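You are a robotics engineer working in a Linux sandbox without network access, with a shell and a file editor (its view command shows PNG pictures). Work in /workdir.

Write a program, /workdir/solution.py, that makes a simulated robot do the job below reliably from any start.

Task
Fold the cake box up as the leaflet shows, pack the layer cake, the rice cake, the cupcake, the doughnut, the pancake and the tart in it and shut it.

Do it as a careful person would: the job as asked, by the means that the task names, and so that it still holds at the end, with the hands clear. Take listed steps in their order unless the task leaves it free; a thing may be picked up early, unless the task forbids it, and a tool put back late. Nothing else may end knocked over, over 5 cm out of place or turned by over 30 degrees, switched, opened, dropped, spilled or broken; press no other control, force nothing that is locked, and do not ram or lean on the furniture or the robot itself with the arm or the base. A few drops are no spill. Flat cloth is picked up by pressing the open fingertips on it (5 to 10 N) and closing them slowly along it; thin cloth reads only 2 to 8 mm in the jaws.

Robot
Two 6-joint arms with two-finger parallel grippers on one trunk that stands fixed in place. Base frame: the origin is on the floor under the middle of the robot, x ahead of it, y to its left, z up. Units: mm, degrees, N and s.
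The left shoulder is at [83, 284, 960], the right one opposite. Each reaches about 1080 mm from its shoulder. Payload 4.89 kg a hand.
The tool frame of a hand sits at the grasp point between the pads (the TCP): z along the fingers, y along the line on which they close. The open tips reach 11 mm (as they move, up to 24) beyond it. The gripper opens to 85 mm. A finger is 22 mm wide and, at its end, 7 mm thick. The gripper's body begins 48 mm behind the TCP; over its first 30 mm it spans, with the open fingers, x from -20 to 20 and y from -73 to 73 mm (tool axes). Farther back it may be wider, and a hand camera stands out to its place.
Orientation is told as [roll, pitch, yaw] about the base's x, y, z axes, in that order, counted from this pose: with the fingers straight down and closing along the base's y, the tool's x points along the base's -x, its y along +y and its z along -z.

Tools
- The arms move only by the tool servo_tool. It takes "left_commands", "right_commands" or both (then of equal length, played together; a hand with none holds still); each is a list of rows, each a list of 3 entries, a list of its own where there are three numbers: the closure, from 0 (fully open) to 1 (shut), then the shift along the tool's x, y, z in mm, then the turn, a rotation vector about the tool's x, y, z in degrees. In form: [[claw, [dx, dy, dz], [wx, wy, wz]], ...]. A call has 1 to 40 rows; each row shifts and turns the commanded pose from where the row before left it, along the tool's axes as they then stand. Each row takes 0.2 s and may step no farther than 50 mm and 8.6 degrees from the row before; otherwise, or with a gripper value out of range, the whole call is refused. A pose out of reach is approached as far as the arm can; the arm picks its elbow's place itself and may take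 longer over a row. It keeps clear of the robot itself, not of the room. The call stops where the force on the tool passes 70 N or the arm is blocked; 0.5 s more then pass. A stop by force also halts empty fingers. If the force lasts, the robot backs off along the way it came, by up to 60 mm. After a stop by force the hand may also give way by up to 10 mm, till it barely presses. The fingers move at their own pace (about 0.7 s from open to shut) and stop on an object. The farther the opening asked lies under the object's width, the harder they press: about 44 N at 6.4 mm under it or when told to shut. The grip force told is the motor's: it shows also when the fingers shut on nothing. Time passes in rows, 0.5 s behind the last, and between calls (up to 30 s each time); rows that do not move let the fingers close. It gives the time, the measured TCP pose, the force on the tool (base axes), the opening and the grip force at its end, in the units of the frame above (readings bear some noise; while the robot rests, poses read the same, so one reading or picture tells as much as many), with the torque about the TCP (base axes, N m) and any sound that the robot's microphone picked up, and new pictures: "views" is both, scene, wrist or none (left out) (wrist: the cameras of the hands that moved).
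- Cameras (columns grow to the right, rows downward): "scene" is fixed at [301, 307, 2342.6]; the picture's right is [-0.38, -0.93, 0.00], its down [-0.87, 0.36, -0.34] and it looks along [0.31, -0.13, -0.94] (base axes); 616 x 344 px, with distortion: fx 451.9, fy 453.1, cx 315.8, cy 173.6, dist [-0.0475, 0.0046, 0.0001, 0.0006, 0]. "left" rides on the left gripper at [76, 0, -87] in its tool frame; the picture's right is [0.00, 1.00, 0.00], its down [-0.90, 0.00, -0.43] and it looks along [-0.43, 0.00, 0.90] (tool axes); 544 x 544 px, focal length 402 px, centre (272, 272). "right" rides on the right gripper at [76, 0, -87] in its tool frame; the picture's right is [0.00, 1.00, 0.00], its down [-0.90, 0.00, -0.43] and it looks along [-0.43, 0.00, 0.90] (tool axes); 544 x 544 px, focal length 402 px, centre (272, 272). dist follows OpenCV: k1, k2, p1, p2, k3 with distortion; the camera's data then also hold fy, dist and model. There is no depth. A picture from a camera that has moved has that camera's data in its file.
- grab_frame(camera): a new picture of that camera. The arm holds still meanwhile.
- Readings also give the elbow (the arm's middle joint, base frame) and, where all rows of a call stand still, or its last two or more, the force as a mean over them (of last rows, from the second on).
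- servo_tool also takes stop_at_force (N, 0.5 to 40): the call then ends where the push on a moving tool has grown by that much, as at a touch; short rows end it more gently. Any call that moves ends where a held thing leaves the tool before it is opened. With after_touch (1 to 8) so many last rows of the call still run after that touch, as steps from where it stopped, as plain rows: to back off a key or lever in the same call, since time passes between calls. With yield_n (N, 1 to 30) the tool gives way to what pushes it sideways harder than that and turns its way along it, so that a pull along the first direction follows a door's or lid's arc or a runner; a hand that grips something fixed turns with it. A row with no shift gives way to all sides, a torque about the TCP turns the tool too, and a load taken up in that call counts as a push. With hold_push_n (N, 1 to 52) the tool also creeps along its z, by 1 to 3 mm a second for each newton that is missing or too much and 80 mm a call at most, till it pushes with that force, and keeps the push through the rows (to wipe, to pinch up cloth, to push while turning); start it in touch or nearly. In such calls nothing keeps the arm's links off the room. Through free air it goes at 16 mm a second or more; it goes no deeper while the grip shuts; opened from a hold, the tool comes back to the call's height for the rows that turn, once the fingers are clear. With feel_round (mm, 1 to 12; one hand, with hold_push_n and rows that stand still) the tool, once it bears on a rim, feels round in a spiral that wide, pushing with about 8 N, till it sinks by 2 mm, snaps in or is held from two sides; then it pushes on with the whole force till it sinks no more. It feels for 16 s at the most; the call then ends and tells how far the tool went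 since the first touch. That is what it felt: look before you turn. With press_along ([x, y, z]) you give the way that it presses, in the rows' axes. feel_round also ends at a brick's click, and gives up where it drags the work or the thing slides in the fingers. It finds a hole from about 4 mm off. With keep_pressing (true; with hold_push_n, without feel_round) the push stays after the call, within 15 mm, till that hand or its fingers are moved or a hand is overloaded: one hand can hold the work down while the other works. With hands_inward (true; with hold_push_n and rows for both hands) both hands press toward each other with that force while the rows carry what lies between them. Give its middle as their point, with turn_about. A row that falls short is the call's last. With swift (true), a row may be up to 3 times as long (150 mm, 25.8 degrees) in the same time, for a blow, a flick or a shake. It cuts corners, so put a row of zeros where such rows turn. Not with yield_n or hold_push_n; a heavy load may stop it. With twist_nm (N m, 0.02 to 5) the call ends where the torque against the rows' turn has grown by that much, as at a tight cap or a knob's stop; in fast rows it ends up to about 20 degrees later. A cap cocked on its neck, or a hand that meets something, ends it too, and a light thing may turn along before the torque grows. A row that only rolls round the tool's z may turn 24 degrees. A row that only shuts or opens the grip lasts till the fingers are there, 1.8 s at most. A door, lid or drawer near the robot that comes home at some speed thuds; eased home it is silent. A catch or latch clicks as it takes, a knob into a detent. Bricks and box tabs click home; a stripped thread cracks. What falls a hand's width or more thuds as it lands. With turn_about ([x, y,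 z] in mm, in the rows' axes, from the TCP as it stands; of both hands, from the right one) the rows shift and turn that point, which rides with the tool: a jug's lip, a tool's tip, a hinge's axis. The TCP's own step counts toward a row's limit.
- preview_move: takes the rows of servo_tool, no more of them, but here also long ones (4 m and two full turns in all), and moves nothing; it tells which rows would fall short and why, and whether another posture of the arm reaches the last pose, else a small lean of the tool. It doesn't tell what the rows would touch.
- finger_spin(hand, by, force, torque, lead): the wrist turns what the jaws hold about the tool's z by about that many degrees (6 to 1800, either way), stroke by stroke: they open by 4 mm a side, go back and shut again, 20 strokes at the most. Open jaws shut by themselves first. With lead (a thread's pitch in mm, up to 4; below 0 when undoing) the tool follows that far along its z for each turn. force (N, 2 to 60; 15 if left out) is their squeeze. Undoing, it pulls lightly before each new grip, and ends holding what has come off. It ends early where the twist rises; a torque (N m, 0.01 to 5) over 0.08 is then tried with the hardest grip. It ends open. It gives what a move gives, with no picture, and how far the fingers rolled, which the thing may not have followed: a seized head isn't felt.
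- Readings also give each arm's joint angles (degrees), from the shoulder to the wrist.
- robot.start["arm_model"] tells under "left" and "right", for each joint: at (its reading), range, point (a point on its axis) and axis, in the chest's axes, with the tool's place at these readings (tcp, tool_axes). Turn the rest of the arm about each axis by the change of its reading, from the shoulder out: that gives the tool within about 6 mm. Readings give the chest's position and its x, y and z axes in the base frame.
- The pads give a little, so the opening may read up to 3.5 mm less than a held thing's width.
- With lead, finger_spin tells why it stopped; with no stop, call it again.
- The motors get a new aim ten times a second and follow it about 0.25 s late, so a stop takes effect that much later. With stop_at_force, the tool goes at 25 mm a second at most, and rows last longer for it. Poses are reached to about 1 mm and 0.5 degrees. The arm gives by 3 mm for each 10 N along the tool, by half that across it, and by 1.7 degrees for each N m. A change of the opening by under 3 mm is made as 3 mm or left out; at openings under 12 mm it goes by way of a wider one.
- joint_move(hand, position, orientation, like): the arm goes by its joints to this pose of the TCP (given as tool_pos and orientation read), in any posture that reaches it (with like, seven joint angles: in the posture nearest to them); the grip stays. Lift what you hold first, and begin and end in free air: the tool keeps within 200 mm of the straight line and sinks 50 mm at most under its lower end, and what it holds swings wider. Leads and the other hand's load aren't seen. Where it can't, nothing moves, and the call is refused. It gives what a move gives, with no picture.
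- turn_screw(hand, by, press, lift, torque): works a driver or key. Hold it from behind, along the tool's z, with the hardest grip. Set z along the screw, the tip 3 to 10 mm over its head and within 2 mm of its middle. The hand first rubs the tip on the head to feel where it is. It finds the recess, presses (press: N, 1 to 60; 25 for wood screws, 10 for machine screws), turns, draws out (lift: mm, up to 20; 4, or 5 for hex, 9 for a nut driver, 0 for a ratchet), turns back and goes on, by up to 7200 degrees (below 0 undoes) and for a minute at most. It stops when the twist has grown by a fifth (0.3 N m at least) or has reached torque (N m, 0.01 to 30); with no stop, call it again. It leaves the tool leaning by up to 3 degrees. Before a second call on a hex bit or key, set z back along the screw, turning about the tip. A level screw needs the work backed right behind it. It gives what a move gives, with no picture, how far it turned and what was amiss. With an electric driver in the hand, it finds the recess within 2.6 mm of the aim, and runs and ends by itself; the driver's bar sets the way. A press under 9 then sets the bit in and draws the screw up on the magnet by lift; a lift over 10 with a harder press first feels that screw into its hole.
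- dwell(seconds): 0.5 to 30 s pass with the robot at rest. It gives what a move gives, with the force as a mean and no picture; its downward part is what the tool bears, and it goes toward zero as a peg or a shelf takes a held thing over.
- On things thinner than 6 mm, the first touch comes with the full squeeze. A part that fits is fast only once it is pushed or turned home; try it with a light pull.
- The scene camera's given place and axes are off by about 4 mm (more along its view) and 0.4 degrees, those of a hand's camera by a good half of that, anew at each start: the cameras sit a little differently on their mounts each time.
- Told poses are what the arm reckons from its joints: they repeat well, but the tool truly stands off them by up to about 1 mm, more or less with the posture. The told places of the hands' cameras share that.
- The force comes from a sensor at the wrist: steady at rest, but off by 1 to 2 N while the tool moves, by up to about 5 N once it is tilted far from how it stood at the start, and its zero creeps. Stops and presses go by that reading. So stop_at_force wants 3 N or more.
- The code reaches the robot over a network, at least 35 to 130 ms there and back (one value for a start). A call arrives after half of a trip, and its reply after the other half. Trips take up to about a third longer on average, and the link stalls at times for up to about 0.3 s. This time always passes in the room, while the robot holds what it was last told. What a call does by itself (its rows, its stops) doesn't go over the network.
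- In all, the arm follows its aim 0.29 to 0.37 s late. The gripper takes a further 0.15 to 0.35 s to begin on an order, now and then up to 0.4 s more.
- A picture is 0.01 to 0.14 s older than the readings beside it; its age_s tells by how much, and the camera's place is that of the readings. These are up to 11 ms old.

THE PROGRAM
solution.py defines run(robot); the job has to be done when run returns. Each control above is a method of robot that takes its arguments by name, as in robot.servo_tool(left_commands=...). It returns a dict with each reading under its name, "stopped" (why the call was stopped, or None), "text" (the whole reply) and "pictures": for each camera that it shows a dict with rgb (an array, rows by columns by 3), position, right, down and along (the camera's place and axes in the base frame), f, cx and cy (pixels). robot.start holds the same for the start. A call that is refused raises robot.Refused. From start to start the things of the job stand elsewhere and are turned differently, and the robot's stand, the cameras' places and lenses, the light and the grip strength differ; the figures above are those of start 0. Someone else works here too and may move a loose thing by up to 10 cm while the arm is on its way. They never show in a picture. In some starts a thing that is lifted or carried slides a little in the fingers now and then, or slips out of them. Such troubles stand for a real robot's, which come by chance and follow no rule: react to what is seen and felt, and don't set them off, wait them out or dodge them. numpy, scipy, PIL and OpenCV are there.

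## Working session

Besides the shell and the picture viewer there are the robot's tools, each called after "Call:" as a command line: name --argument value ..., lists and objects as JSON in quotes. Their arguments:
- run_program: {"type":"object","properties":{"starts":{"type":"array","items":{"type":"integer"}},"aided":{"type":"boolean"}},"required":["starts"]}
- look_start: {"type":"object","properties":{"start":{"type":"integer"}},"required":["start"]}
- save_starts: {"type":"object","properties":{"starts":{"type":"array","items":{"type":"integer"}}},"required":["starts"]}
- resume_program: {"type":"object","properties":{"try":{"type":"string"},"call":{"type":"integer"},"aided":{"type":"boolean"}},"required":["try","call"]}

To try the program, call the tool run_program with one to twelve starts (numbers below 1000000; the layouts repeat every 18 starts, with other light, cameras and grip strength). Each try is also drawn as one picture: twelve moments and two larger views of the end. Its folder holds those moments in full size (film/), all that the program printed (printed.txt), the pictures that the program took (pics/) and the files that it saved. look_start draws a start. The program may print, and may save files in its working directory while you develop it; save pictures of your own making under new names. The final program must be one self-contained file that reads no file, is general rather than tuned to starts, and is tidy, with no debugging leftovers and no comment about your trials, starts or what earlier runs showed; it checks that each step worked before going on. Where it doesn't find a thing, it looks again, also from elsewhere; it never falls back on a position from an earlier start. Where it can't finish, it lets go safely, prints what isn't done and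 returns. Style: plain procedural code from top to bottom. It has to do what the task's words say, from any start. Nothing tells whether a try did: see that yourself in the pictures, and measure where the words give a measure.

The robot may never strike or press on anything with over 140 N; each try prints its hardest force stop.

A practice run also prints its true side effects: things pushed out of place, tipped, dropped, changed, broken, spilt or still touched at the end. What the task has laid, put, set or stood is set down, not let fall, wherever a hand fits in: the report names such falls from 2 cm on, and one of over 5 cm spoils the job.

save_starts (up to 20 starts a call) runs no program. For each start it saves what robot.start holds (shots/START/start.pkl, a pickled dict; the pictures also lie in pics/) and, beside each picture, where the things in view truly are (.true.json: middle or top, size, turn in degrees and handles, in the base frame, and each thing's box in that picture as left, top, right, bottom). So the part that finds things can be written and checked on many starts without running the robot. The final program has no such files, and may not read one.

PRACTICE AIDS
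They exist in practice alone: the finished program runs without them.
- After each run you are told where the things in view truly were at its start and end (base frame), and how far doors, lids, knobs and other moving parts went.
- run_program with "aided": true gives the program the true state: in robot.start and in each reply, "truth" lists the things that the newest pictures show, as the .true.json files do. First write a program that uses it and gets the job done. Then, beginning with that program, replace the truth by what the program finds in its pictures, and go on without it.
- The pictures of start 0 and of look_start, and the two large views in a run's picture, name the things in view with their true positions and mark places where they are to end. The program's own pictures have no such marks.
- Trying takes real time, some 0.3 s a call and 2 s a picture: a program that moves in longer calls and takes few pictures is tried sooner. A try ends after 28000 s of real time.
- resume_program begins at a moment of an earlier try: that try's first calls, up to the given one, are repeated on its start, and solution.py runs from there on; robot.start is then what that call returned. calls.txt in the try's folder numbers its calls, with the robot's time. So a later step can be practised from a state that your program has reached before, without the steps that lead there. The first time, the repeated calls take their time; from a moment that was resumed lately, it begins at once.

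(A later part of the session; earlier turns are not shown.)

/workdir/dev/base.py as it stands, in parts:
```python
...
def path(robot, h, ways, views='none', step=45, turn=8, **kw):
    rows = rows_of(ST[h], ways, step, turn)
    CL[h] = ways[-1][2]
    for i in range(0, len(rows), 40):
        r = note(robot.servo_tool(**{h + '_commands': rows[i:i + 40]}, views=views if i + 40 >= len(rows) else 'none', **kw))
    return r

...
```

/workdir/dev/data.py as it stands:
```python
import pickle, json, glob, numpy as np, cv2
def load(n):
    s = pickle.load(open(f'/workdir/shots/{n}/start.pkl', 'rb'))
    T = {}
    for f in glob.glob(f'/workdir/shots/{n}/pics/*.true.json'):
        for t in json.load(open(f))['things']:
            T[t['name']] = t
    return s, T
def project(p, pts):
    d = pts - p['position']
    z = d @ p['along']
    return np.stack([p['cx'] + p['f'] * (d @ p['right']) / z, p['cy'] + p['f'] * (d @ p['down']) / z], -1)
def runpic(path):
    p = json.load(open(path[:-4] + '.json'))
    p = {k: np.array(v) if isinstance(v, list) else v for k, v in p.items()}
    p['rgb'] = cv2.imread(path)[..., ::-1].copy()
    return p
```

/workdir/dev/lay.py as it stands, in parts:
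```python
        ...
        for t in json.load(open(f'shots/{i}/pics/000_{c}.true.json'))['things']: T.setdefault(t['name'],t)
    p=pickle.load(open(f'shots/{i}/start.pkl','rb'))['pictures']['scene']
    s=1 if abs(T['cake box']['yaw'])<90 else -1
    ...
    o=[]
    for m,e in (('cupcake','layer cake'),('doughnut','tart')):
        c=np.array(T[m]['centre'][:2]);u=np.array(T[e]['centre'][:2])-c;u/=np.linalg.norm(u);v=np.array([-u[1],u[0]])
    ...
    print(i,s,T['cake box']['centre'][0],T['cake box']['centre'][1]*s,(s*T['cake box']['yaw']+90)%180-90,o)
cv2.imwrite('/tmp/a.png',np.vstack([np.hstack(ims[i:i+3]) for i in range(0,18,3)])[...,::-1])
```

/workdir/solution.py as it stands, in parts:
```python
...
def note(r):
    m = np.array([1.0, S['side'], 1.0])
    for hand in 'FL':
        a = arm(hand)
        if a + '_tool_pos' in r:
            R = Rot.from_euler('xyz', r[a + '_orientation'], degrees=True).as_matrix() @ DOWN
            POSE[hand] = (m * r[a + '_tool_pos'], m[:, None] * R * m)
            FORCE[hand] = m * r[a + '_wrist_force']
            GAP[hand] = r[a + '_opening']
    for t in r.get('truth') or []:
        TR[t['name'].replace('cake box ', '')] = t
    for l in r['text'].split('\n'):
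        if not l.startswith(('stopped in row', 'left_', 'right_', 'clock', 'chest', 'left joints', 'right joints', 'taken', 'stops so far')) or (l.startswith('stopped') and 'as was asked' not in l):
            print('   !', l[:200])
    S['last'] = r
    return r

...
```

```bash
cd /workdir
cat > dev/p1_head.py <<'E'
"""Folds the cake box, packs the six cakes and shuts the lid.

All work is done in a frame that is mirrored in y where needed, so that the lid lies toward +y.
Hand 'F' works at the box's front end and hand 'L' at its lid end.  The box frame has its origin
on the table under the middle of the base, with y toward the lid.  Units are mm, degrees and N.
"""
import cv2
import numpy as np
from scipy.ndimage import map_coordinates
from scipy.optimize import least_squares
from scipy.spatial.transform import Rotation

X, Y, Z = np.eye(3)
DOWN = np.diag([-1.0, 1.0, -1.0])
END = {'F': -1, 'L': 1}
OPEN = 85.0
CAMERA = np.array([76.0, 0, -87])

# The right half of the flat blank's outline, from the front end to the lid end.
OUTLINE = [(0, -183), (36, -183), (37, -186), (69, -186), (70, -183), (93, -183), (95, -139), (133.5, -139),
           (143.5, -120), (144.7, -78), (144.7, 78), (143.5, 115), (133.5, 134), (92, 134), (92, 138), (110, 151),
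           (132, 183), (132, 263), (92, 277), (87, 283), (76, 323), (0, 323)]

state = {'robot': None, 'side': 1, 'table': 740.0, 'edge': None, 'box': None, 'heard': ''}
pose, aim, force, gap, asked, squeeze = {}, {}, {}, {}, {}, {}
mount = {'left': np.zeros(6), 'right': np.zeros(6)}


class Stuck(Exception):
    """A step did not work, and trying again did not help."""


# ---------------------------------------------------------------- geometry

def sin(a):
    return np.sin(np.radians(a))


def cos(a):
    return np.cos(np.radians(a))


def turn(axis, angle):
    return Rotation.from_rotvec(np.asarray(axis, float) * angle, degrees=True).as_matrix()


def placed(points, box):
    """Points of the box frame in the work frame."""
    return np.asarray(points, float) @ turn(Z, box[2]).T + [box[0], box[1], state['table']]


def tip_length(opening):
    return np.interp(opening, [0, 10, 21, 32, 42.5, 53, 64.4, 75, 85.3],
                     [23.7, 24.1, 24.1, 23.5, 22.4, 20.5, 17.9, 14.8, 11.0])


def at(tip, axes, opening, box=None):
    """The waypoint that puts the middle of the fingertips at a point of the box frame."""
    box = state['box'] if box is None else box
    return placed(tip - axes[:, 2] * tip_length(opening), box), turn(Z, box[2]) @ axes, opening


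def here(hand, shift=(0, 0, 0), opening=None):
    return aim[hand][0] + shift, aim[hand][1], asked[hand] if opening is None else opening


def leaning(hand, lean, spin=0, ahead=0):
    """Tool axes with the wrist leaning toward the hand's own end, and back toward the robot."""
    return turn(Y, -ahead) @ turn(X, -END[hand] * lean) @ turn(Z, -END[hand] * spin) @ DOWN


def lowest(axes):
    """From the middle of the shut fingertips to their lowest point."""
    return -np.sign(axes[2, 0].round(3)) * 11 * axes[:, 0] - np.sign(axes[2, 1].round(3)) * 7 * axes[:, 1]


def tip_of(hand):
    point, axes = pose[hand]
    return turn(Z, -state['box'][2]) @ (point + axes[:, 2] * tip_length(asked[hand]) - placed((0, 0, 0), state['box']))


def force_on(hand):
    return turn(Z, -state['box'][2]) @ force[hand]


def in_reach(hand, waypoint):
    point, axes, _ = waypoint
    return np.linalg.norm(point - 242 * axes[:, 2] - [60, END[hand] * 420, 960]) < 905


# ---------------------------------------------------------------- moving

def arm(hand):
    return 'right' if (hand == 'F') == (state['side'] > 0) else 'left'


def note(reply):
    mirror = np.array([1.0, state['side'], 1.0])
    for hand in 'FL':
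        name = arm(hand)
        if name + '_tool_pos' in reply:
            axes = Rotation.from_euler('xyz', reply[name + '_orientation'], degrees=True).as_matrix() @ DOWN
            pose[hand] = (mirror * reply[name + '_tool_pos'], mirror[:, None] * axes * mirror)
            force[hand] = mirror * reply[name + '_wrist_force']
            gap[hand] = reply[name + '_opening']
            squeeze[hand] = reply[name + '_gripper_force']
    state['heard'] += ' '.join(line for line in reply['text'].split('\n') if line.startswith('heard'))
    return reply


def take_stock(reply):
    note(reply)
    for hand in 'FL':
        aim[hand], asked[hand] = pose[hand], min(gap[hand], OPEN)


def wait(seconds):
    note(state['robot'].dwell(seconds=seconds))


def rows_of(start, waypoints, step):
    """Servo rows through the waypoints, each with the number of the waypoint it leads to."""
    (p0, a0), side, rows = start, state['side'], []
    for number, (p1, a1, opening) in enumerate(waypoints):
        w = Rotation.from_matrix(a0.T @ a1).as_rotvec(degrees=True)
        n = int(max(1, np.ceil(np.linalg.norm(p1 - p0) / step), np.ceil(np.linalg.norm(w) / 8)))
        for i in range(n):
            shift = (a0 @ turn(w, i / n)).T @ (p1 - p0) / n
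            closure = float(np.clip(1 - opening / 85.3, 0, 1))
            rows.append(([closure, (shift * [1, side, 1]).tolist(), (w / n * [side, 1, side]).tolist()], number))
        p0, a0 = p1, a1
    return rows


def move(ways, step=40, **options):
    """Leads each hand through its waypoints.  True if they got to the end without a stop."""
    rows = {hand: rows_of(aim[hand], way, step) for hand, way in ways.items()}
    count = max(map(len, rows.values()))
    for hand, way in ways.items():
        rows[hand] += [([rows[hand][-1][0][0], [0, 0, 0], [0, 0, 0]], len(way) - 1)] * (count - len(rows[hand]))
        asked[hand] = way[-1][2]
    for first in range(0, count, 40):
        commands = {arm(hand) + '_commands': [row for row, _ in rows[hand][first:first + 40]] for hand in ways}
        reply = note(state['robot'].servo_tool(**commands, views='none', **options))
        if reply['stopped'] or 'out of reach' in reply['text']:
            for hand in ways:
                aim[hand] = pose[hand]
            if 'left the tool' not in (reply['stopped'] or ''):
                return False
            row = first + int(re.search(r'stopped in row (\d+)', reply['text']).group(1)) - 1
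            return move({hand: way[rows[hand][row][1]:] for hand, way in ways.items()}, step, **options)
    for hand, way in ways.items():
        aim[hand] = way[-1][:2]
        if 'hold_push_n' in options:
            aim[hand] = (pose[hand][0] - force[hand] / 2.7, aim[hand][1])
        elif np.linalg.norm(force[hand]) < 2 and np.linalg.norm(aim[hand][0] - pose[hand][0]) > 1.5:
            aim[hand] = pose[hand]
    return True


def go(hand, *waypoints, step=40):
    """A move that has to get through."""
    if not move({hand: waypoints}, step):
        raise Stuck('the %s hand was held up on its way' % arm(hand))


def touch(hand, waypoint, step=3, push=4):
    """Creeps toward the waypoint.  True if the hand met something."""
    return not move({hand: [waypoint]}, step, stop_at_force=push)
E
sed -i 's/^import cv2$/import re\n\nimport cv2/' dev/p1_head.py
cat > dev/p2_vision.py <<'E'


# ---------------------------------------------------------------- seeing

def look(hand):
    """A picture of the hand's camera, with the camera's place and axes in the work frame."""
    name = arm(hand)
    return as_view(note(state['robot'].grab_frame(camera=name))['pictures'][name], name, gap[hand])


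def as_view(picture, name, opening):
    mirror = np.array([1.0, state['side'], 1.0])
    rows, columns = np.indices(picture['rgb'].shape[:2])
    fingers = (rows > picture['cy'] + 44) & (np.abs(columns - picture['cx']) > 1.5 * opening - 15)
    return {'arm': name, 'rgb': cv2.GaussianBlur(picture['rgb'].astype(np.float32), (0, 0), 0.7),
            'clear': (~fingers).astype(np.float32), 'position': mirror * picture['position'], 'f': picture['f'],
            'axes': mirror[:, None] * np.column_stack([picture[k] for k in ('right', 'down', 'along')]),
            'centre': np.array([picture['cx'], picture['cy']]) - 0.5}


def camera_of(view, error=None):
    """The camera's place and axes, corrected for how it sits on its mount."""
    error = mount[view['arm']] if error is None else error
    return view['position'] + view['axes'] @ error[:3], view['axes'] @ turn(error[3:], 1)


def pixels_of(view, points):
    position, axes = camera_of(view)
    local = (points - position) @ axes
    return view['centre'] + view['f'] * local[..., :2] / np.maximum(local[..., 2:], 1)


def points_of(view, pixels, height, error=None):
    """Where the rays through the pixels come down to the height."""
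    position, axes = camera_of(view, error)
    rays = np.concatenate([(pixels - view['centre']) / view['f'], np.ones_like(pixels[..., :1])], -1) @ axes.T
    return position + rays * ((height - position[2]) / rays[..., 2])[..., None]


def colours_at(view, points):
    """The colours at a grid of points, and which of the points are in sight."""
    pixels = pixels_of(view, points).astype(np.float32)
    return cv2.remap(view['rgb'], pixels, None, cv2.INTER_LINEAR), cv2.remap(view['clear'], pixels, None, cv2.INTER_LINEAR) > 0.99


def grid(xs, ys, height):
    x, y = np.meshgrid(xs, ys, indexing='ij')
    return np.stack([x, y, np.full_like(x, height)], -1)


def whole(half):
    return half + [(-x, y) for x, y in half[::-1]]


def edges_along(corners, height=3.0):
    """Points and outward normals along a line of corners that runs anticlockwise round the card."""
    points, normals = [], []
    for a, b in zip(np.array(corners[:-1], float), np.array(corners[1:], float)):
        length = np.linalg.norm(b - a)
        for distance in np.arange(5, length - 4.9, 4):
            points.append([*(a + (b - a) * distance / length), height])
            normals.append([(b - a)[1] / length, (a - b)[0] / length, 0])
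    return np.array(points), np.array(normals)


def find_edges(view, edges, box, width):
    """Searches across the expected edges for the step from white card to what lies beside it."""
    points, normals = edges
    offsets = np.arange(-width - 2, width + 2.1, 0.5)
    lines = placed(points[:, None] + offsets[:, None] * normals[:, None], box)
    colours, clear = colours_at(view, lines)
    blue = colours[..., 2]
    drop = (blue[:, :-6] - blue[:, 6:]) / (blue[:, :-6] + 20)
    slope = np.maximum(blue[:, :-1] - blue[:, 1:], 0) ** 2 + 1e-6
    near = np.abs(np.arange(slope.shape[1]) - (drop.argmax(1)[:, None] + 2.5)) <= 4
    found = (slope * near * (offsets[:-1] + 0.25)).sum(1) / (slope * near).sum(1)
    good = clear.all(1) & (drop.max(1) > 0.2)
    return good, pixels_of(view, placed(points + found[:, None] * normals, box))[good], clear.all(1)


def fit_box(views, edges, box, widths=(10, 5, 3), calibrate=False):
    """Fits the box's place, and the cameras' mounts if asked, to the edges.  Also gives the share that fits."""
    points, normals = edges
    arms = sorted({view['arm'] for view in views}) if calibrate else []
    for width in widths:
        found = [find_edges(view, edges, box, width) for view in views]

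        def misses(values):
            errors = dict(zip(arms, values[3:].reshape(-1, 6)))
            parts = []
            for view, (good, pixels, _) in zip(views, found):
                expected = placed(points[good], values[:3])
                seen = points_of(view, pixels, expected[:, 2], errors.get(view['arm']))
                parts.append(((seen - expected) * (normals[good] @ turn(Z, values[2]).T)).sum(1))
            priors = values[3:] * np.tile([0.3, 0.3, 0.3, 3, 3, 3], len(arms))
            return np.concatenate([*parts, priors, 0.02 * (values[:3] - box)])

        start = np.concatenate([box, *[mount[name] for name in arms]])
        fit = least_squares(misses, start, loss='cauchy', f_scale=width / 5, x_scale='jac')
        box = fit.x[:3]
        mount.update(zip(arms, fit.x[3:].reshape(-1, 6)))
    fitting = (np.abs(fit.fun[:-len(start)]) < 1.2).sum()
    return box, fitting / max(sum(clear.sum() for _, _, clear in found), 40)


def spot_blank(views):
    """The rough place of the flat blank, by matching its shape against what is white on the table."""
    xs, ys = np.arange(400, 1200, 4.0), np.arange(-700, 700, 4.0)
    ground = grid(xs, ys, state['table'])
    white, seen = np.zeros(ground.shape[:2], np.float32), np.zeros(ground.shape[:2], np.float32)
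    for view in views:
        colours, clear = colours_at(view, ground)
        red, blue = colours[..., 0], colours[..., 2]
        low, high = np.percentile(blue[clear & (red > np.median(red[clear]))], [10, 97])
        white += clear * np.clip(6 * ((blue - low) / (high - low) - 0.55), -1, 1)
        seen += clear
    white /= np.maximum(seen, 1)
    best = (-np.inf, None)
    for yaw in range(-180, 180, 3):
        shape = np.zeros((181, 181), np.uint8)
        corners = np.array(whole(OUTLINE)) @ turn(Z, yaw)[:2, :2].T / 4 + 90
        cv2.fillPoly(shape, [(corners[:, ::-1] * 16).round().astype(np.int32)], 1, shift=4)
        inner = cv2.erode(shape, np.ones((9, 9)))
        template = 2.0 * shape - cv2.dilate(shape, np.ones((9, 9))) - 0.7 * inner
        score = cv2.filter2D(white, -1, template.astype(np.float32), borderType=cv2.BORDER_CONSTANT)
        i, j = np.unravel_index(score.argmax(), score.shape)
        if score[i, j] > best[0]:
            best = (score[i, j], np.array([xs[i], ys[j], yaw]))
    return best[1]
E
cat > dev/t_blank.py <<'E'
import sys,time; sys.path.insert(0,'dev')
from data import load
exec(open('dev/p1_head.py').read()+open('dev/p2_vision.py').read())
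np.set_printoptions(precision=1,suppress=True,linewidth=200)
for n in range(38):
    s,T=load(n)
    t=time.time()
    views=[as_view(s['pictures'][k],k,85) for k in ('left','right')]
    b0=spot_blank(views)
    b,q=fit_box(views,edges_along(whole(OUTLINE)),b0)
    tr=np.array([*T['cake box']['centre'][:2],T['cake box']['yaw']])
    w=lambda d:(d+180)%360-180
    print(n,w(b0-tr),w(b-tr),'%.2f'%q, [ '%.2f'%fit_box([v],edges_along(whole(OUTLINE)),b)[1] for v in views],'%.1f'%(time.time()-t))
E
python3 dev/t_blank.py
```

```text
0 [ 2. -4.  1.] [-3.6 -2.7  0.3] 0.74 ['0.74', '0.00'] 0.7
1 [ 4.  0. -1.] [2.8 0.4 0.3] 0.52 ['0.84', '0.70'] 0.7
2 [ 6.  1. -1.] [ 0.8  0.6 -0. ] 0.75 ['1.00', '0.81'] 0.6
3 [ 2.  0. -2.] [-6.9  1.7  0.2] 0.61 ['0.85', '0.78'] 0.6
4 [ 6. -1.  0.] [ 0.7 -2.   0.2] 0.72 ['0.91', '0.77'] 0.6
5 [ 4. -3. -1.] [ 1.2 -1.3 -0.3] 0.64 ['0.62', '0.95'] 0.6
6 [-3.  3. -1.] [-7.3  1.9 -0.7] 0.51 ['0.72', '0.69'] 0.7
7 [ 1. -1.  0.] [-0.7 -0.7  0.2] 0.81 ['0.83', '0.84'] 0.7
8 [ 6. -1.  0.] [ 1.9 -2.1 -1.1] 0.61 ['0.86', '0.93'] 0.7
9 [3. 5. 1.] [-0.   3.3  0.9] 0.66 ['0.00', '0.65'] 0.6
10 [6. 3. 1.] [4.7 3.3 0.4] 0.58 ['0.61', '0.88'] 0.7
11 [5. 2. 1.] [2.2 0.2 0.4] 0.52 ['0.80', '0.93'] 0.7
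12 [ 4. -1. -1.] [ 1.2  1.6 -0.4] 0.63 ['0.74', '0.94'] 0.6
13 [ 6. -2. -1.] [ 3.4 -2.2 -1. ] 0.72 ['1.00', '0.85'] 0.6
14 [ 6. -7.  1.] [ 2.5 -3.8  0.3] 0.89 ['0.89', '0.00'] 0.6
15 [ 0. -1. -1.] [ 0.6  0.5 -0.2] 0.78 ['0.83', '0.80'] 0.7
16 [ 2.  1. -1.] [ 0.5 -0.   0.3] 0.83 ['0.96', '0.79'] 0.6
17 [ 1.  0. -2.] [-1.1  0.3 -0.8] 0.73 ['0.79', '0.82'] 0.6
18 [2. 0. 1.] [0.  1.8 0.5] 0.63 ['0.80', '0.81'] 0.7
19 [ 0.  0. -1.] [-0.4  0.5  0.2] 0.92 ['0.92', '0.00'] 0.6
20 [ 2. -3. -1.] [ 2.7  0.7 -0.6] 0.65 ['0.86', '0.97'] 0.7
21 [2. 4. 1.] [ 3.4 -0.4 -0. ] 0.80 ['0.00', '0.80'] 0.6
22 [ 2. -1.  0.] [-1.1 -0.7  0.1] 0.66 ['0.79', '0.82'] 0.6
23 [ 0. -3. -1.] [-0.8 -0.9  0.2] 0.65 ['0.77', '0.89'] 0.7
24 [ 1. -1. -1.] [-0.2 -2.6 -0.3] 0.66 ['0.84', '0.84'] 0.6
25 [1. 3. 0.] [ 1.3  0.7 -0.2] 0.86 ['0.90', '0.78'] 0.6
26 [ 6. -1.  0.] [ 3.3  0.  -0.1] 0.69 ['0.91', '0.61'] 0.7
27 [-1.  5.  1.] [1.  1.7 0.2] 0.68 ['0.93', '0.62'] 0.6
28 [2. 3. 1.] [2.5 2.3 0.3] 0.67 ['0.83', '0.87'] 0.6
29 [ 5. -2.  1.] [ 1.8 -0.7 -0.1] 0.71 ['0.68', '0.91'] 0.6
30 [0. 3. 2.] [1.5 4.9 0.4] 0.57 ['0.87', '0.75'] 0.6
31 [-174.   34.  -91.] [-177.7   26.2  -93. ] 0.68 ['0.68', '0.00'] 0.6
32 [ 2. -3.  1.] [-0.4  0.5  0.4] 0.81 ['0.81', '0.00'] 0.6
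33 [ 0. -1.  2.] [2.2 0.9 0.6] 0.46 ['0.65', '0.69'] 0.7
34 [6. 1. 2.] [2.8 0.7 0.9] 0.77 ['0.82', '0.85'] 0.6
35 [ 5.  0. -2.] [-3.9  0.3 -0.4] 0.86 ['0.00', '0.86'] 0.6
36 [2. 0. 1.] [-1.3 -1.3  0.4] 0.64 ['0.70', '0.86'] 0.6
37 [ 4.  0. -1.] [0.3 0.9 0.3] 0.58 ['0.72', '0.56'] 0.7
```

```bash
cd /workdir; cat > dev/t_out.py <<'E'
import sys,time; sys.path.insert(0,'dev')
from data import load
exec(open('dev/p1_head.py').read()+open('dev/p2_vision.py').read())
np.set_printoptions(precision=1,suppress=True,linewidth=200)
E=edges_along(whole(OUTLINE)); acc=[[] for _ in E[0]]
for n in range(38):
    s,T=load(n)
    tr=np.array([*T['cake box']['centre'][:2],T['cake box']['yaw']],float)
    views=[as_view(s['pictures'][k],k,85) for k in ('left','right')]
    for k in mount: mount[k]=np.zeros(6)
    b,q=fit_box(views,E,tr,calibrate=True)
    if n<12: print(n,b-tr,'%.2f'%q,mount['left'],mount['right'])
    for v in views:
        good,px,_=find_edges(v,E,b,5)
        ex=placed(E[0][good],b); d=((points_of(v,px,ex[:,2])-ex)*(E[1][good]@turn(Z,b[2]).T)).sum(1)
        for i,x in zip(np.nonzero(good)[0],d): acc[i].append(x)
h=len(E[0])//2
D={}
for p,a in zip(E[0],acc): D.setdefault((abs(round(p[0]/6)*6),round(p[1]/6)*6),[]).extend(a)
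print(' '.join('%d,%d:%.1f'%(k[0],k[1],np.median(a)) for k,a in D.items() if a))
E
python3 dev/t_out.py
```

```text
0 [ 4.8 15.2  0.8] 0.99 [ 0.  -0.3  5.5 -0.7  2.1  0. ] [0. 0. 0. 0. 0. 0.]
1 [-2.7 -0.6  0.3] 0.89 [ 6.2 -4.   3.4 -0.  -0.8 -0.1] [-0.7 -0.1  2.7  0.8  0.   0.1]
2 [-0.3 -0.4 -0. ] 0.94 [-0.3  0.7  5.6  0.  -0.  -0.1] [16.7 -0.7 -0.6  0.  -2.3 -0.8]
3 [-5.6  1.3 -0.1] 0.85 [ -0.  -19.    0.2  -1.6  -0.   -0.1] [ 0.   0.2 -0.2 -0.   0.1  0.3]
4 [  5.1 -19.9  -0.7] 0.90 [-1.  -0.3  3.9 -0.8 -2.  -0.4] [  1.  -10.1   5.8  -1.2  -2.3   0.1]
5 [ 4.9 -1.3  0.1] 0.86 [ 0.5  0.3 -1.3 -0.1 -0.1 -0.2] [ -0.5 -11.1   1.6  -2.1   0.    0.1]
6 [ 0.4 10.5 -0.4] 0.90 [-2.1 -0.  -5.9 -0.6  1.8  0.6] [ 1.7  0.2 17.2 -1.3  0.7 -0. ]
7 [-0.8  1.1  0. ] 0.88 [ -0.6  -0.1 -10.   -0.    0.8   0.3] [ 0.6  0.9 -1.4  0.2  0.  -0. ]
8 [ 2.  -7.5 -0.4] 0.92 [ 1.8 -1.8  4.1 -0.2 -0.8  0.1] [-1.7  0.6  0.1 -0.4 -0.8 -0.1]
9 [-2.3  6.6  0.6] 0.80 [ 0. -0.  0. -0. -0. -0.] [-0.  -0.4  1.2  0.2  0.4  0. ]
10 [2.6 1.6 0.1] 0.84 [ 0.2 -0.5  4.8  0.   0.  -0.1] [-0.2 -0.1 10.4  0.2  0.1  0.2]
11 [17.   7.1 -0.1] 0.90 [-0.8 -0.5 19.7 -2.   1.3  0.1] [ 5.4  0.2 10.  -1.5  0.1  0. ]
6,-180:0.1 12,-180:0.1 18,-180:0.1 24,-180:0.1 30,-180:0.1 42,-186:0.1 48,-186:0.0 54,-186:0.0 60,-186:0.0 72,-180:-0.0 78,-180:0.1 84,-180:0.0 96,-180:-0.6 96,-174:-0.6 96,-168:-0.5 96,-162:-0.4 96,-156:-0.3 96,-150:-0.3 96,-144:-0.1 102,-138:-0.1 108,-138:-0.0 114,-138:-0.1 120,-138:-0.1 126,-138:-0.1 138,-132:0.1 138,-126:-0.1 144,-114:0.1 144,-108:-0.1 144,-102:-0.5 144,-96:-0.6 144,-90:-0.9 144,-84:-1.1 144,-72:0.5 144,-66:0.5 144,-60:0.4 144,-54:0.4 144,-48:0.3 144,-42:0.3 144,-36:0.2 144,-30:0.2 144,-24:0.2 144,-18:0.1 144,-12:0.1 144,-6:0.1 144,0:0.1 144,6:0.1 144,12:0.0 144,18:0.0 144,24:0.0 144,30:0.0 144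,36:0.0 144,42:0.1 144,48:0.0 144,54:0.0 144,60:0.0 144,66:0.0 144,72:-0.0 144,84:-1.7 144,90:-1.5 144,96:-1.4 144,102:-1.1 144,108:-0.9 144,120:-0.9 138,120:-0.7 138,126:-0.7 126,132:0.4 120,132:0.4 114,132:0.4 108,132:0.5 102,132:0.3 96,138:4.1 102,144:4.9 108,150:4.8 114,156:4.1 120,162:4.0 120,168:3.6 126,174:2.6 126,180:1.9 132,186:0.0 132,192:0.0 132,198:0.0 132,204:0.1 132,210:-0.0 132,216:-0.0 132,222:-0.0 132,228:-0.0 132,234:-0.0 132,240:-0.0 132,246:0.0 132,252:-0.0 132,258:-0.1 126,264:-1.3 120,270:-0.9 114,270:-0.7 108,270:-0.4 102,270:-0.3 102,276:-0.0 96,276:0.1 84,288:0.5 84,294:0.4 84,300:0.2 84,306:0.1 78,306:0.1 78,312:-0.1 72,324:0.1 66,324:0.1 60,324:0.1 54,324:0.1 48,324:0.1 42,324:0.1 36,324:0.1 30,324:0.1 24,324:0.1 18,324:0.1 12,324:0.1 6,324:0.1 78,318:-0.2 132,180:1.7 114,162:3.8 96,144:4.0 96,132:-1.9 138,132:-0.5 144,-126:-0.1 90,-180:0.1 66,-186:0.1
```

```bash
cd /workdir; python3 - <<'E'
import re
s=open('dev/p1_head.py').read()
a=s.index('OUTLINE = ['); b=s.index('state = {')
s=s[:a]+'''OUTLINE = [(0, -183), (36, -183), (37, -186), (69, -186), (70, -183), (92.4, -183), (95, -139), (133.5, -139),
           (143.5, -120), (143.5, -80), (144.8, -78), (144.8, 78), (143, 80), (143, 115), (133, 134.4), (96, 134.4),
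           (111, 146), (123, 163), (132, 183), (132, 261.5), (92, 277), (87.6, 283), (75.8, 323), (0, 323)]

'''+s[b:]
open('dev/p1_head.py','w').write(s)
s=open('dev/p2_vision.py').read()
a=s.index('def fit_box'); b=s.index('def spot_blank')
s=s[:a]+'''def fit_box(views, edges, box, widths=(10, 5, 3), calibrate=False):
    """Fits the box's place, and the cameras' mounts if asked, to the edges.  Also gives the share that fits."""
    points, normals = edges
    arms = sorted({view['arm'] for view in views}) if calibrate else []
    values = np.concatenate([box, *[mount[name] for name in arms]])
    stiffness = np.concatenate([[0.05] * 3, *[[0.5] * 3 + [4] * 3 for _ in arms]])
    usual = np.concatenate([box, np.zeros(6 * len(arms))])

    def misses(values):
        errors, parts = dict(zip(arms, values[3:].reshape(-1, 6))), []
        for view, (good, pixels, _) in zip(views, found):
            expected = placed(points[good], values[:3])
            seen = points_of(view, pixels, expected[:, 2], errors.get(view['arm']))
            parts.append(((seen - expected) * (normals[good] @ turn(Z, values[2]).T)).sum(1))
        return np.concatenate(parts)

    for width in widths:
        found = [find_edges(view, edges, values[:3], width) for view in views]
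        for scale in (width, width / 3, width / 6):
            weights = 1 / np.hypot(1, misses(values) / scale) ** 2
            values = least_squares(lambda v: np.append(weights * misses(v), stiffness * (v - usual)), values, x_scale='jac').x
        mount.update(zip(arms, values[3:].reshape(-1, 6)))
    return values[:3], (np.abs(misses(values)) < 1.2).sum() / max(sum(clear.sum() for _, _, clear in found), 40)


'''+s[b:]
open('dev/p2_vision.py','w').write(s)
E
python3 dev/t_out.py | cut -c1-2500
```

```text
0 [-4.6 -1.5  0.4] 1.00 [ 0.  -0.6  1.4  0.1  0.1  0. ] [0. 0. 0. 0. 0. 0.]
1 [-1.5 -1.4  0.4] 1.00 [ 0.3 -1.5  1.2  0.2 -0.   0.1] [-0.3 -1.1  4.3  0.5 -0.1  0. ]
2 [-0.8  0.2 -0.2] 1.00 [ 0.5 -0.   0.6  0.1  0.1  0. ] [-0.5 -0.3  0.1  0.2  0.1  0. ]
3 [-2.5  1.2 -0.1] 0.96 [ 0.1 -1.9 -2.2  0.1 -0.   0.1] [-0.1  2.   2.1 -0.2  0.   0.3]
4 [ 1.5 -3.3 -0. ] 0.98 [ 0.3  0.2 -2.  -0.3 -0.  -0.1] [-0.3  0.8 -0.1  0.1 -0.1  0.2]
5 [ 2.5 -1.5 -0.2] 0.99 [ 0.3 -0.5 -1.7 -0.1 -0.   0.1] [-0.3  0.8  1.  -0.1 -0.   0. ]
6 [-2.  -0.3 -0.4] 0.99 [ 0.2  0.2 -3.7 -0.2 -0.   0.1] [-0.2  1.9 -0.5 -0.3 -0.1  0. ]
7 [ 1.1 -1.8 -0.1] 0.99 [ 0.7  0.6 -3.3 -0.1 -0.   0.1] [-0.7  0.9  0.1  0.  -0.1  0.1]
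8 [ 1.2 -2.2 -0.2] 0.99 [ 0.7 -2.1  0.8 -0.1 -0.1  0.1] [-0.7  1.4  0.8 -0.2 -0.1 -0. ]
9 [-1.5  4.5  0.5] 0.99 [-0.  0.  0.  0. -0. -0.] [-0.  -0.8  1.8  0.1  0.1  0.1]
10 [0.2 2.3 0.1] 1.00 [ 0.4 -1.1  3.2  0.2  0.  -0.1] [-0.4 -1.2  1.6  0.4  0.   0.1]
11 [ 1.2  0.5 -0.3] 1.00 [ 0.7  1.4  1.  -0.   0.1 -0.2] [-0.7 -1.3 -1.3 -0.  -0.1 -0.1]
6,-180:0.1 12,-180:0.1 18,-180:0.1 24,-180:0.1 30,-180:0.1 42,-186:0.1 48,-186:0.1 54,-186:0.1 60,-186:0.1 72,-180:0.1 78,-180:0.1 84,-180:0.1 90,-180:-0.3 90,-174:-0.9 96,-168:-0.9 96,-162:-0.8 96,-156:-0.8 96,-150:-0.8 96,-144:-0.8 102,-138:-0.3 108,-138:-0.3 114,-138:-0.3 120,-138:-0.3 126,-138:-0.3 138,-132:-0.5 138,-126:-0.7 144,-114:-0.3 144,-108:-0.2 144,-102:-0.3 144,-96:-0.3 144,-90:-0.4 144,-84:-0.4 144,-72:0.2 144,-66:0.2 144,-60:0.2 144,-54:0.1 144,-48:0.1 144,-42:0.1 144,-36:0.1 144,-30:0.1 144,-24:0.1 144,-18:0.1 144,-12:0.0 144,-6:0.1 144,0:0.1 144,6:0.0 144,12:0.0 144,18:0.0 144,24:0.0 144,30:0.0 144,36:-0.0 144,42:0.0 144,48:0.0 144,54:0.0 144,60:0.0 144,66:0.0 144,72:-0.0 144,84:-0.1 144,90:-0.1 144,96:-0.2 144,102:-0.2 144,108:-0.2 138,120:-0.3 138,126:-0.3 126,132:0.2 120,132:0.2 114,132:0.2 108,132:0.3 102,132:0.2 102,138:-0.4 108,144:0.2 114,150:0.3 114,156:0.5 120,156:0.3 126,168:0.5 126,174:0.7 132,180:1.0 132,186:0.1 132,192:0.1 132,198:0.1 132,204:0.1 132,210:0.1 132,216:0.1 132,222:0.1 132,228:0.1 132,234:0.1 132,240:0.1 132,246:0.1 132,252:0.0 132,258:0.0 126,264:-0.3 120,264:-0.2 114,270:-0.1 108,270:-0.1 102,270:0.0 102,276:0.0 96,276:0.1 84,288:0.0 84,294:-0.0 84,300:-0.0 84,306:-0.1 78,306:-0.0 78,312:-0.1 72,324:0.0 66,324:0.1 60,324:0.0 54,324:0.0 48,324:0.1 42,324:0.1 36,324:0.0 30,324:0.1 24,324:0.1 18,324:0.1 12,324:0.0 6,324:0.0 78,318:-0.1 138,132:-0.3 144,-126:-0.7 96,-174:-0.7 66,-186:0.1
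```

```bash
cd /workdir; cat >> dev/p2_vision.py <<'E'


def edges_of(stage):
    """The edges of the box that stand out against the table at a stage of the folding."""
    flat = edges_along(whole(OUTLINE))
    if stage == 'flat':
        return flat
    rim = [edges_along([(98, -75), (98, 75)], 49.7), edges_along([(-98, 75), (-98, -75)], 49.7),
           edges_along([(-90, -83), (90, -83)], 51)]
    front, lid = ([part[keep] for part in flat] for keep in (flat[0][:, 1] < -141, flat[0][:, 1] > 150))
    parts = {'walled': [front, lid], 'locked': [lid, rim[2]], 'tray': rim}[stage]
    return np.vstack([part[0] for part in parts]), np.vstack([part[1] for part in parts])


def viewpoint(spot, height, spin=0, box=None):
    """The waypoint from which the camera has a spot of the box frame in the middle of its clear field."""
    box = state['box'] if box is None else box
    axes = turn(Z, spin) @ DOWN
    return placed(spot + height * (Z + 0.235 * axes[:, 0]) - axes @ CAMERA, box), turn(Z, box[2]) @ axes, OPEN


def look_over_box(stage, height=390, spin=0):
    ends = {'F': -50 if stage == 'tray' else -90, 'L': 210}
    if not move({hand: [viewpoint(ends[hand] * Y, height, spin)] * 2 for hand in 'FL'}):
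        raise Stuck('the hands could not get over the box')
    return [look(hand) for hand in 'FL']


def locate(stage):
    """Measures where the box is, searching the whole table if it is not where it was."""
    edges = edges_of(stage)
    for height in (390, 450, 350, 500):
        views = look_over_box(stage, height)
        box, share = fit_box(views, edges, state['box'])
        if share < 0.5:
            box, share = fit_box(views, edges, spot_box(views, stage, range(-45, 46, 3)), (20, 10, 5, 3))
        if share >= 0.5:
            shift, state['box'] = np.abs(box - state['box']).max(), box
            if shift < 30:
                return
    raise Stuck('the box was not found')


def tint(colours):
    """Red and blue against green, on a log scale: the same in light and shade."""
    logs = np.log(colours + 4.0)
    return logs[..., ::2] - logs[..., 1:2]


def find_table_edge(views):
    """The x of the table's near edge: where the table's colour begins, beside the blank."""
    xs, ys = np.arange(450, 900, 1.0), np.arange(-450, 450, 6.0)
    votes = []
    for view in views:
        colours, clear = colours_at(view, grid(xs, ys, state['table']))
        tints = tint(cv2.blur(colours, (3, 3)))
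        warm = (tints[..., 0] - tints[..., 1])
        level = np.percentile(warm[clear], 75)
        wood = clear & (np.abs(tints - np.median(tints[clear & (warm > level)], 0)).sum(-1) < 0.3)
        share = wood.sum(1) / np.maximum(clear.sum(1), 20)
        votes.append(np.array([share[i:i + 6].mean() - share[i - 6:i].mean() if clear[i - 6].any() else 0
                               for i in range(6, len(xs) - 6)]))
    total = np.sum(votes, 0)
    return xs[6 + total.argmax()] if total.max() > 0.2 else None
E
python3 - <<'E'
s=open('/workdir/dev/p2_vision.py').read()
s=s.replace('''def spot_blank(views):
    """The rough place of the flat blank, by matching its shape against what is white on the table."""
''','''def spot_box(views, stage, yaws):
    """The rough place of the box, by matching its shape from above against what is white on the table."""
    tray = [(0, -83), (98, -83), (98, 80)]
    lid = [corner for corner in OUTLINE if corner[1] > 140]
    half = {'flat': OUTLINE, 'walled': [(0, -183), (96, -183), (98, 80)] + lid, 'locked': tray + lid,
            'tray': tray + [(94, 250), (0, 250)]}[stage]
''').replace("for yaw in range(-180, 180, 3):","for yaw in yaws:").replace("np.array(whole(OUTLINE)) @ turn(Z, yaw)","np.array(whole(half)) @ turn(Z, yaw)")
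open('/workdir/dev/p2_vision.py','w').write(s)
E
cat > dev/t_edge.py <<'E'
import sys,time; sys.path.insert(0,'dev')
from data import load
exec(open('dev/p1_head.py').read()+open('dev/p2_vision.py').read())
o={}
for n in range(38):
    s,T=load(n)
    views=[as_view(s['pictures'][k],k,85) for k in ('left','right')]
    o.setdefault(n%18,[]).append([find_table_edge(views)]+[find_table_edge([v]) for v in views])
for k,v in o.items(): print(k,str(v).replace('np.float64',''))
E
python3 dev/t_edge.py
```

```text
0 [[(589.0), (595.0), (589.0)], [(599.0), (598.0), (600.0)], [(599.0), (591.0), (599.0)]]
1 [[(601.0), (599.0), (601.0)], [(597.0), (597.0), (549.0)], [(596.0), (592.0), (596.0)]]
2 [[(763.0), (763.0), (647.0)], [(651.0), (651.0), (643.0)]]
3 [[(601.0), (601.0), (851.0)], [(601.0), None, (601.0)]]
4 [[(598.0), (598.0), (600.0)], [(599.0), (599.0), (599.0)]]
5 [[(602.0), (593.0), (602.0)], [(599.0), (596.0), (599.0)]]
6 [[(586.0), (596.0), (586.0)], [(603.0), (595.0), (603.0)]]
7 [[(600.0), (601.0), (599.0)], [(601.0), (600.0), (602.0)]]
8 [[(690.0), (689.0), (695.0)], [(688.0), (688.0), (694.0)]]
9 [[(544.0), None, (544.0)], [(602.0), (603.0), (601.0)]]
10 [[(642.0), None, (643.0)], [(640.0), None, (640.0)]]
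11 [[(600.0), (598.0), (604.0)], [(599.0), (599.0), (599.0)]]
12 [[(598.0), (599.0), (597.0)], [(599.0), (599.0), (593.0)]]
13 [[(607.0), (607.0), (590.0)], [(601.0), (601.0), None]]
14 [[(587.0), (603.0), (587.0)], [(599.0), (599.0), (501.0)]]
15 [[(600.0), (600.0), (868.0)], [(595.0), (595.0), (596.0)]]
16 [[(602.0), (602.0), (602.0)], [(602.0), (598.0), (603.0)]]
17 [[(598.0), (598.0), (598.0)], [(596.0), None, (596.0)]]
```

```bash
cd /workdir; python3 - <<'E'
s=open('/workdir/dev/p2_vision.py').read()
s=s[:s.index('def find_table_edge')].rstrip()+'\n'
open('/workdir/dev/p2_vision.py','w').write(s)
E
cat > dev/t_col.py <<'E'
import sys,time; sys.path.insert(0,'dev')
from data import load
exec(open('dev/p1_head.py').read()+open('dev/p2_vision.py').read())
np.set_printoptions(precision=2,suppress=True,linewidth=200)
D={}; tiles={}
for n in range(38):
    s,T=load(n)
    b=np.array([*T['cake box']['centre'][:2],T['cake box']['yaw']],float)
    for k in ('left','right'):
        v=as_view(s['pictures'][k],k,85)
        P,N=edges_along(whole(OUTLINE))
        c,cl=colours_at(v,placed((P+18*N)[None],b)); 
        ok=cl&(placed((P+18*N)[None],b)[...,0]>700)
        if ok.sum()<20: continue
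        tab=np.median(c[ok],0)
        c,cl=colours_at(v,placed((P-14*N)[None],b)); card=np.median(c[cl],0)
        rel=lambda c:[*(tint(c)-tint(tab)),np.log((c[1]+4)/(tab[1]+4))]
        D.setdefault('card',[]).append(rel(card)); D.setdefault('tab',[]).append([*tint(tab),tab[1]]); D.setdefault('cardmax',[]).append(card)
        for name in ('layer cake','rice cake','cupcake','doughnut','pancake','tart'):
            t=T[name]; cx=np.array([*t['centre'][:2],t['foot_top_z'][1]-2])
            r={'doughnut':15,'tart':17}.get(name,7)
            a=np.arange(0,360,20.); ring=np.stack([cos(a),sin(a),0*a],-1)
            c,cl=colours_at(v,(cx+r*ring)[None])
            if cl.all():
                D.setdefault(name,[]).append(rel(np.median(c[0],0)))
                c,cl=colours_at(v,grid(np.arange(40,-40,-1.)+cx[0],np.arange(40,-40,-1.)+cx[1],cx[2]))
                tiles.setdefault(name,[]).append(c.astype('u1'))
                if name in('cupcake','doughnut'):
                    c,cl=colours_at(v,(cx*[1,1,0]+[0,0,750]+38*ring)[None])
                    D.setdefault('leaf',[]).append(rel(np.median(c[0],0)))
for k,v in D.items():
    v=np.array(v); print(k,len(v),'mean',v.mean(0),'sd',v.std(0),'min',v.min(0),'max',v.max(0))
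cv2.imwrite('/tmp/a.png',np.vstack([np.hstack((v*20)[:20]) for v in tiles.values()])[...,::-1])
E
python3 dev/t_col.py
```

```text
card 68 mean [-0.3   0.36  0.7 ] sd [0.02 0.02 0.08] min [-0.36  0.29  0.53] max [-0.25  0.44  0.86]
tab 68 mean [ 0.34 -0.43 94.75] sd [ 0.05  0.05 16.45] min [ 0.23 -0.55 58.12] max [  0.56  -0.3  144.89]
cardmax 68 mean [202.57 193.42 179.96] sd [19.33 20.4  22.07] min [145.21 142.16 126.27] max [254.85 254.78 239.62]
layer cake 17 mean [ 0.66  0.61 -0.33] sd [0.05 0.03 0.06] min [ 0.54  0.56 -0.4 ] max [ 0.72  0.66 -0.19]
rice cake 16 mean [-0.8  -0.49  0.23] sd [0.03 0.02 0.09] min [-0.85 -0.54 -0.01] max [-0.72 -0.46  0.38]
doughnut 8 mean [ 0.07 -0.17  0.07] sd [0.02 0.02 0.1 ] min [ 0.04 -0.22 -0.14] max [ 0.11 -0.15  0.21]
leaf 16 mean [-0.63 -0.34 -0.2 ] sd [0.04 0.05 0.09] min [-0.69 -0.44 -0.42] max [-0.55 -0.25 -0.06]
tart 15 mean [-0.05 -0.54  0.3 ] sd [0.03 0.03 0.17] min [-0.11 -0.6  -0.16] max [ 0.03 -0.48  0.53]
cupcake 8 mean [0.01 0.81 0.12] sd [0.01 0.06 0.05] min [-0.01  0.72  0.04] max [0.03 0.9  0.2 ]
pancake 16 mean [-0.58 -0.37  0.48] sd [0.03 0.03 0.06] min [-0.64 -0.42  0.37] max [-0.5  -0.3   0.59]
```

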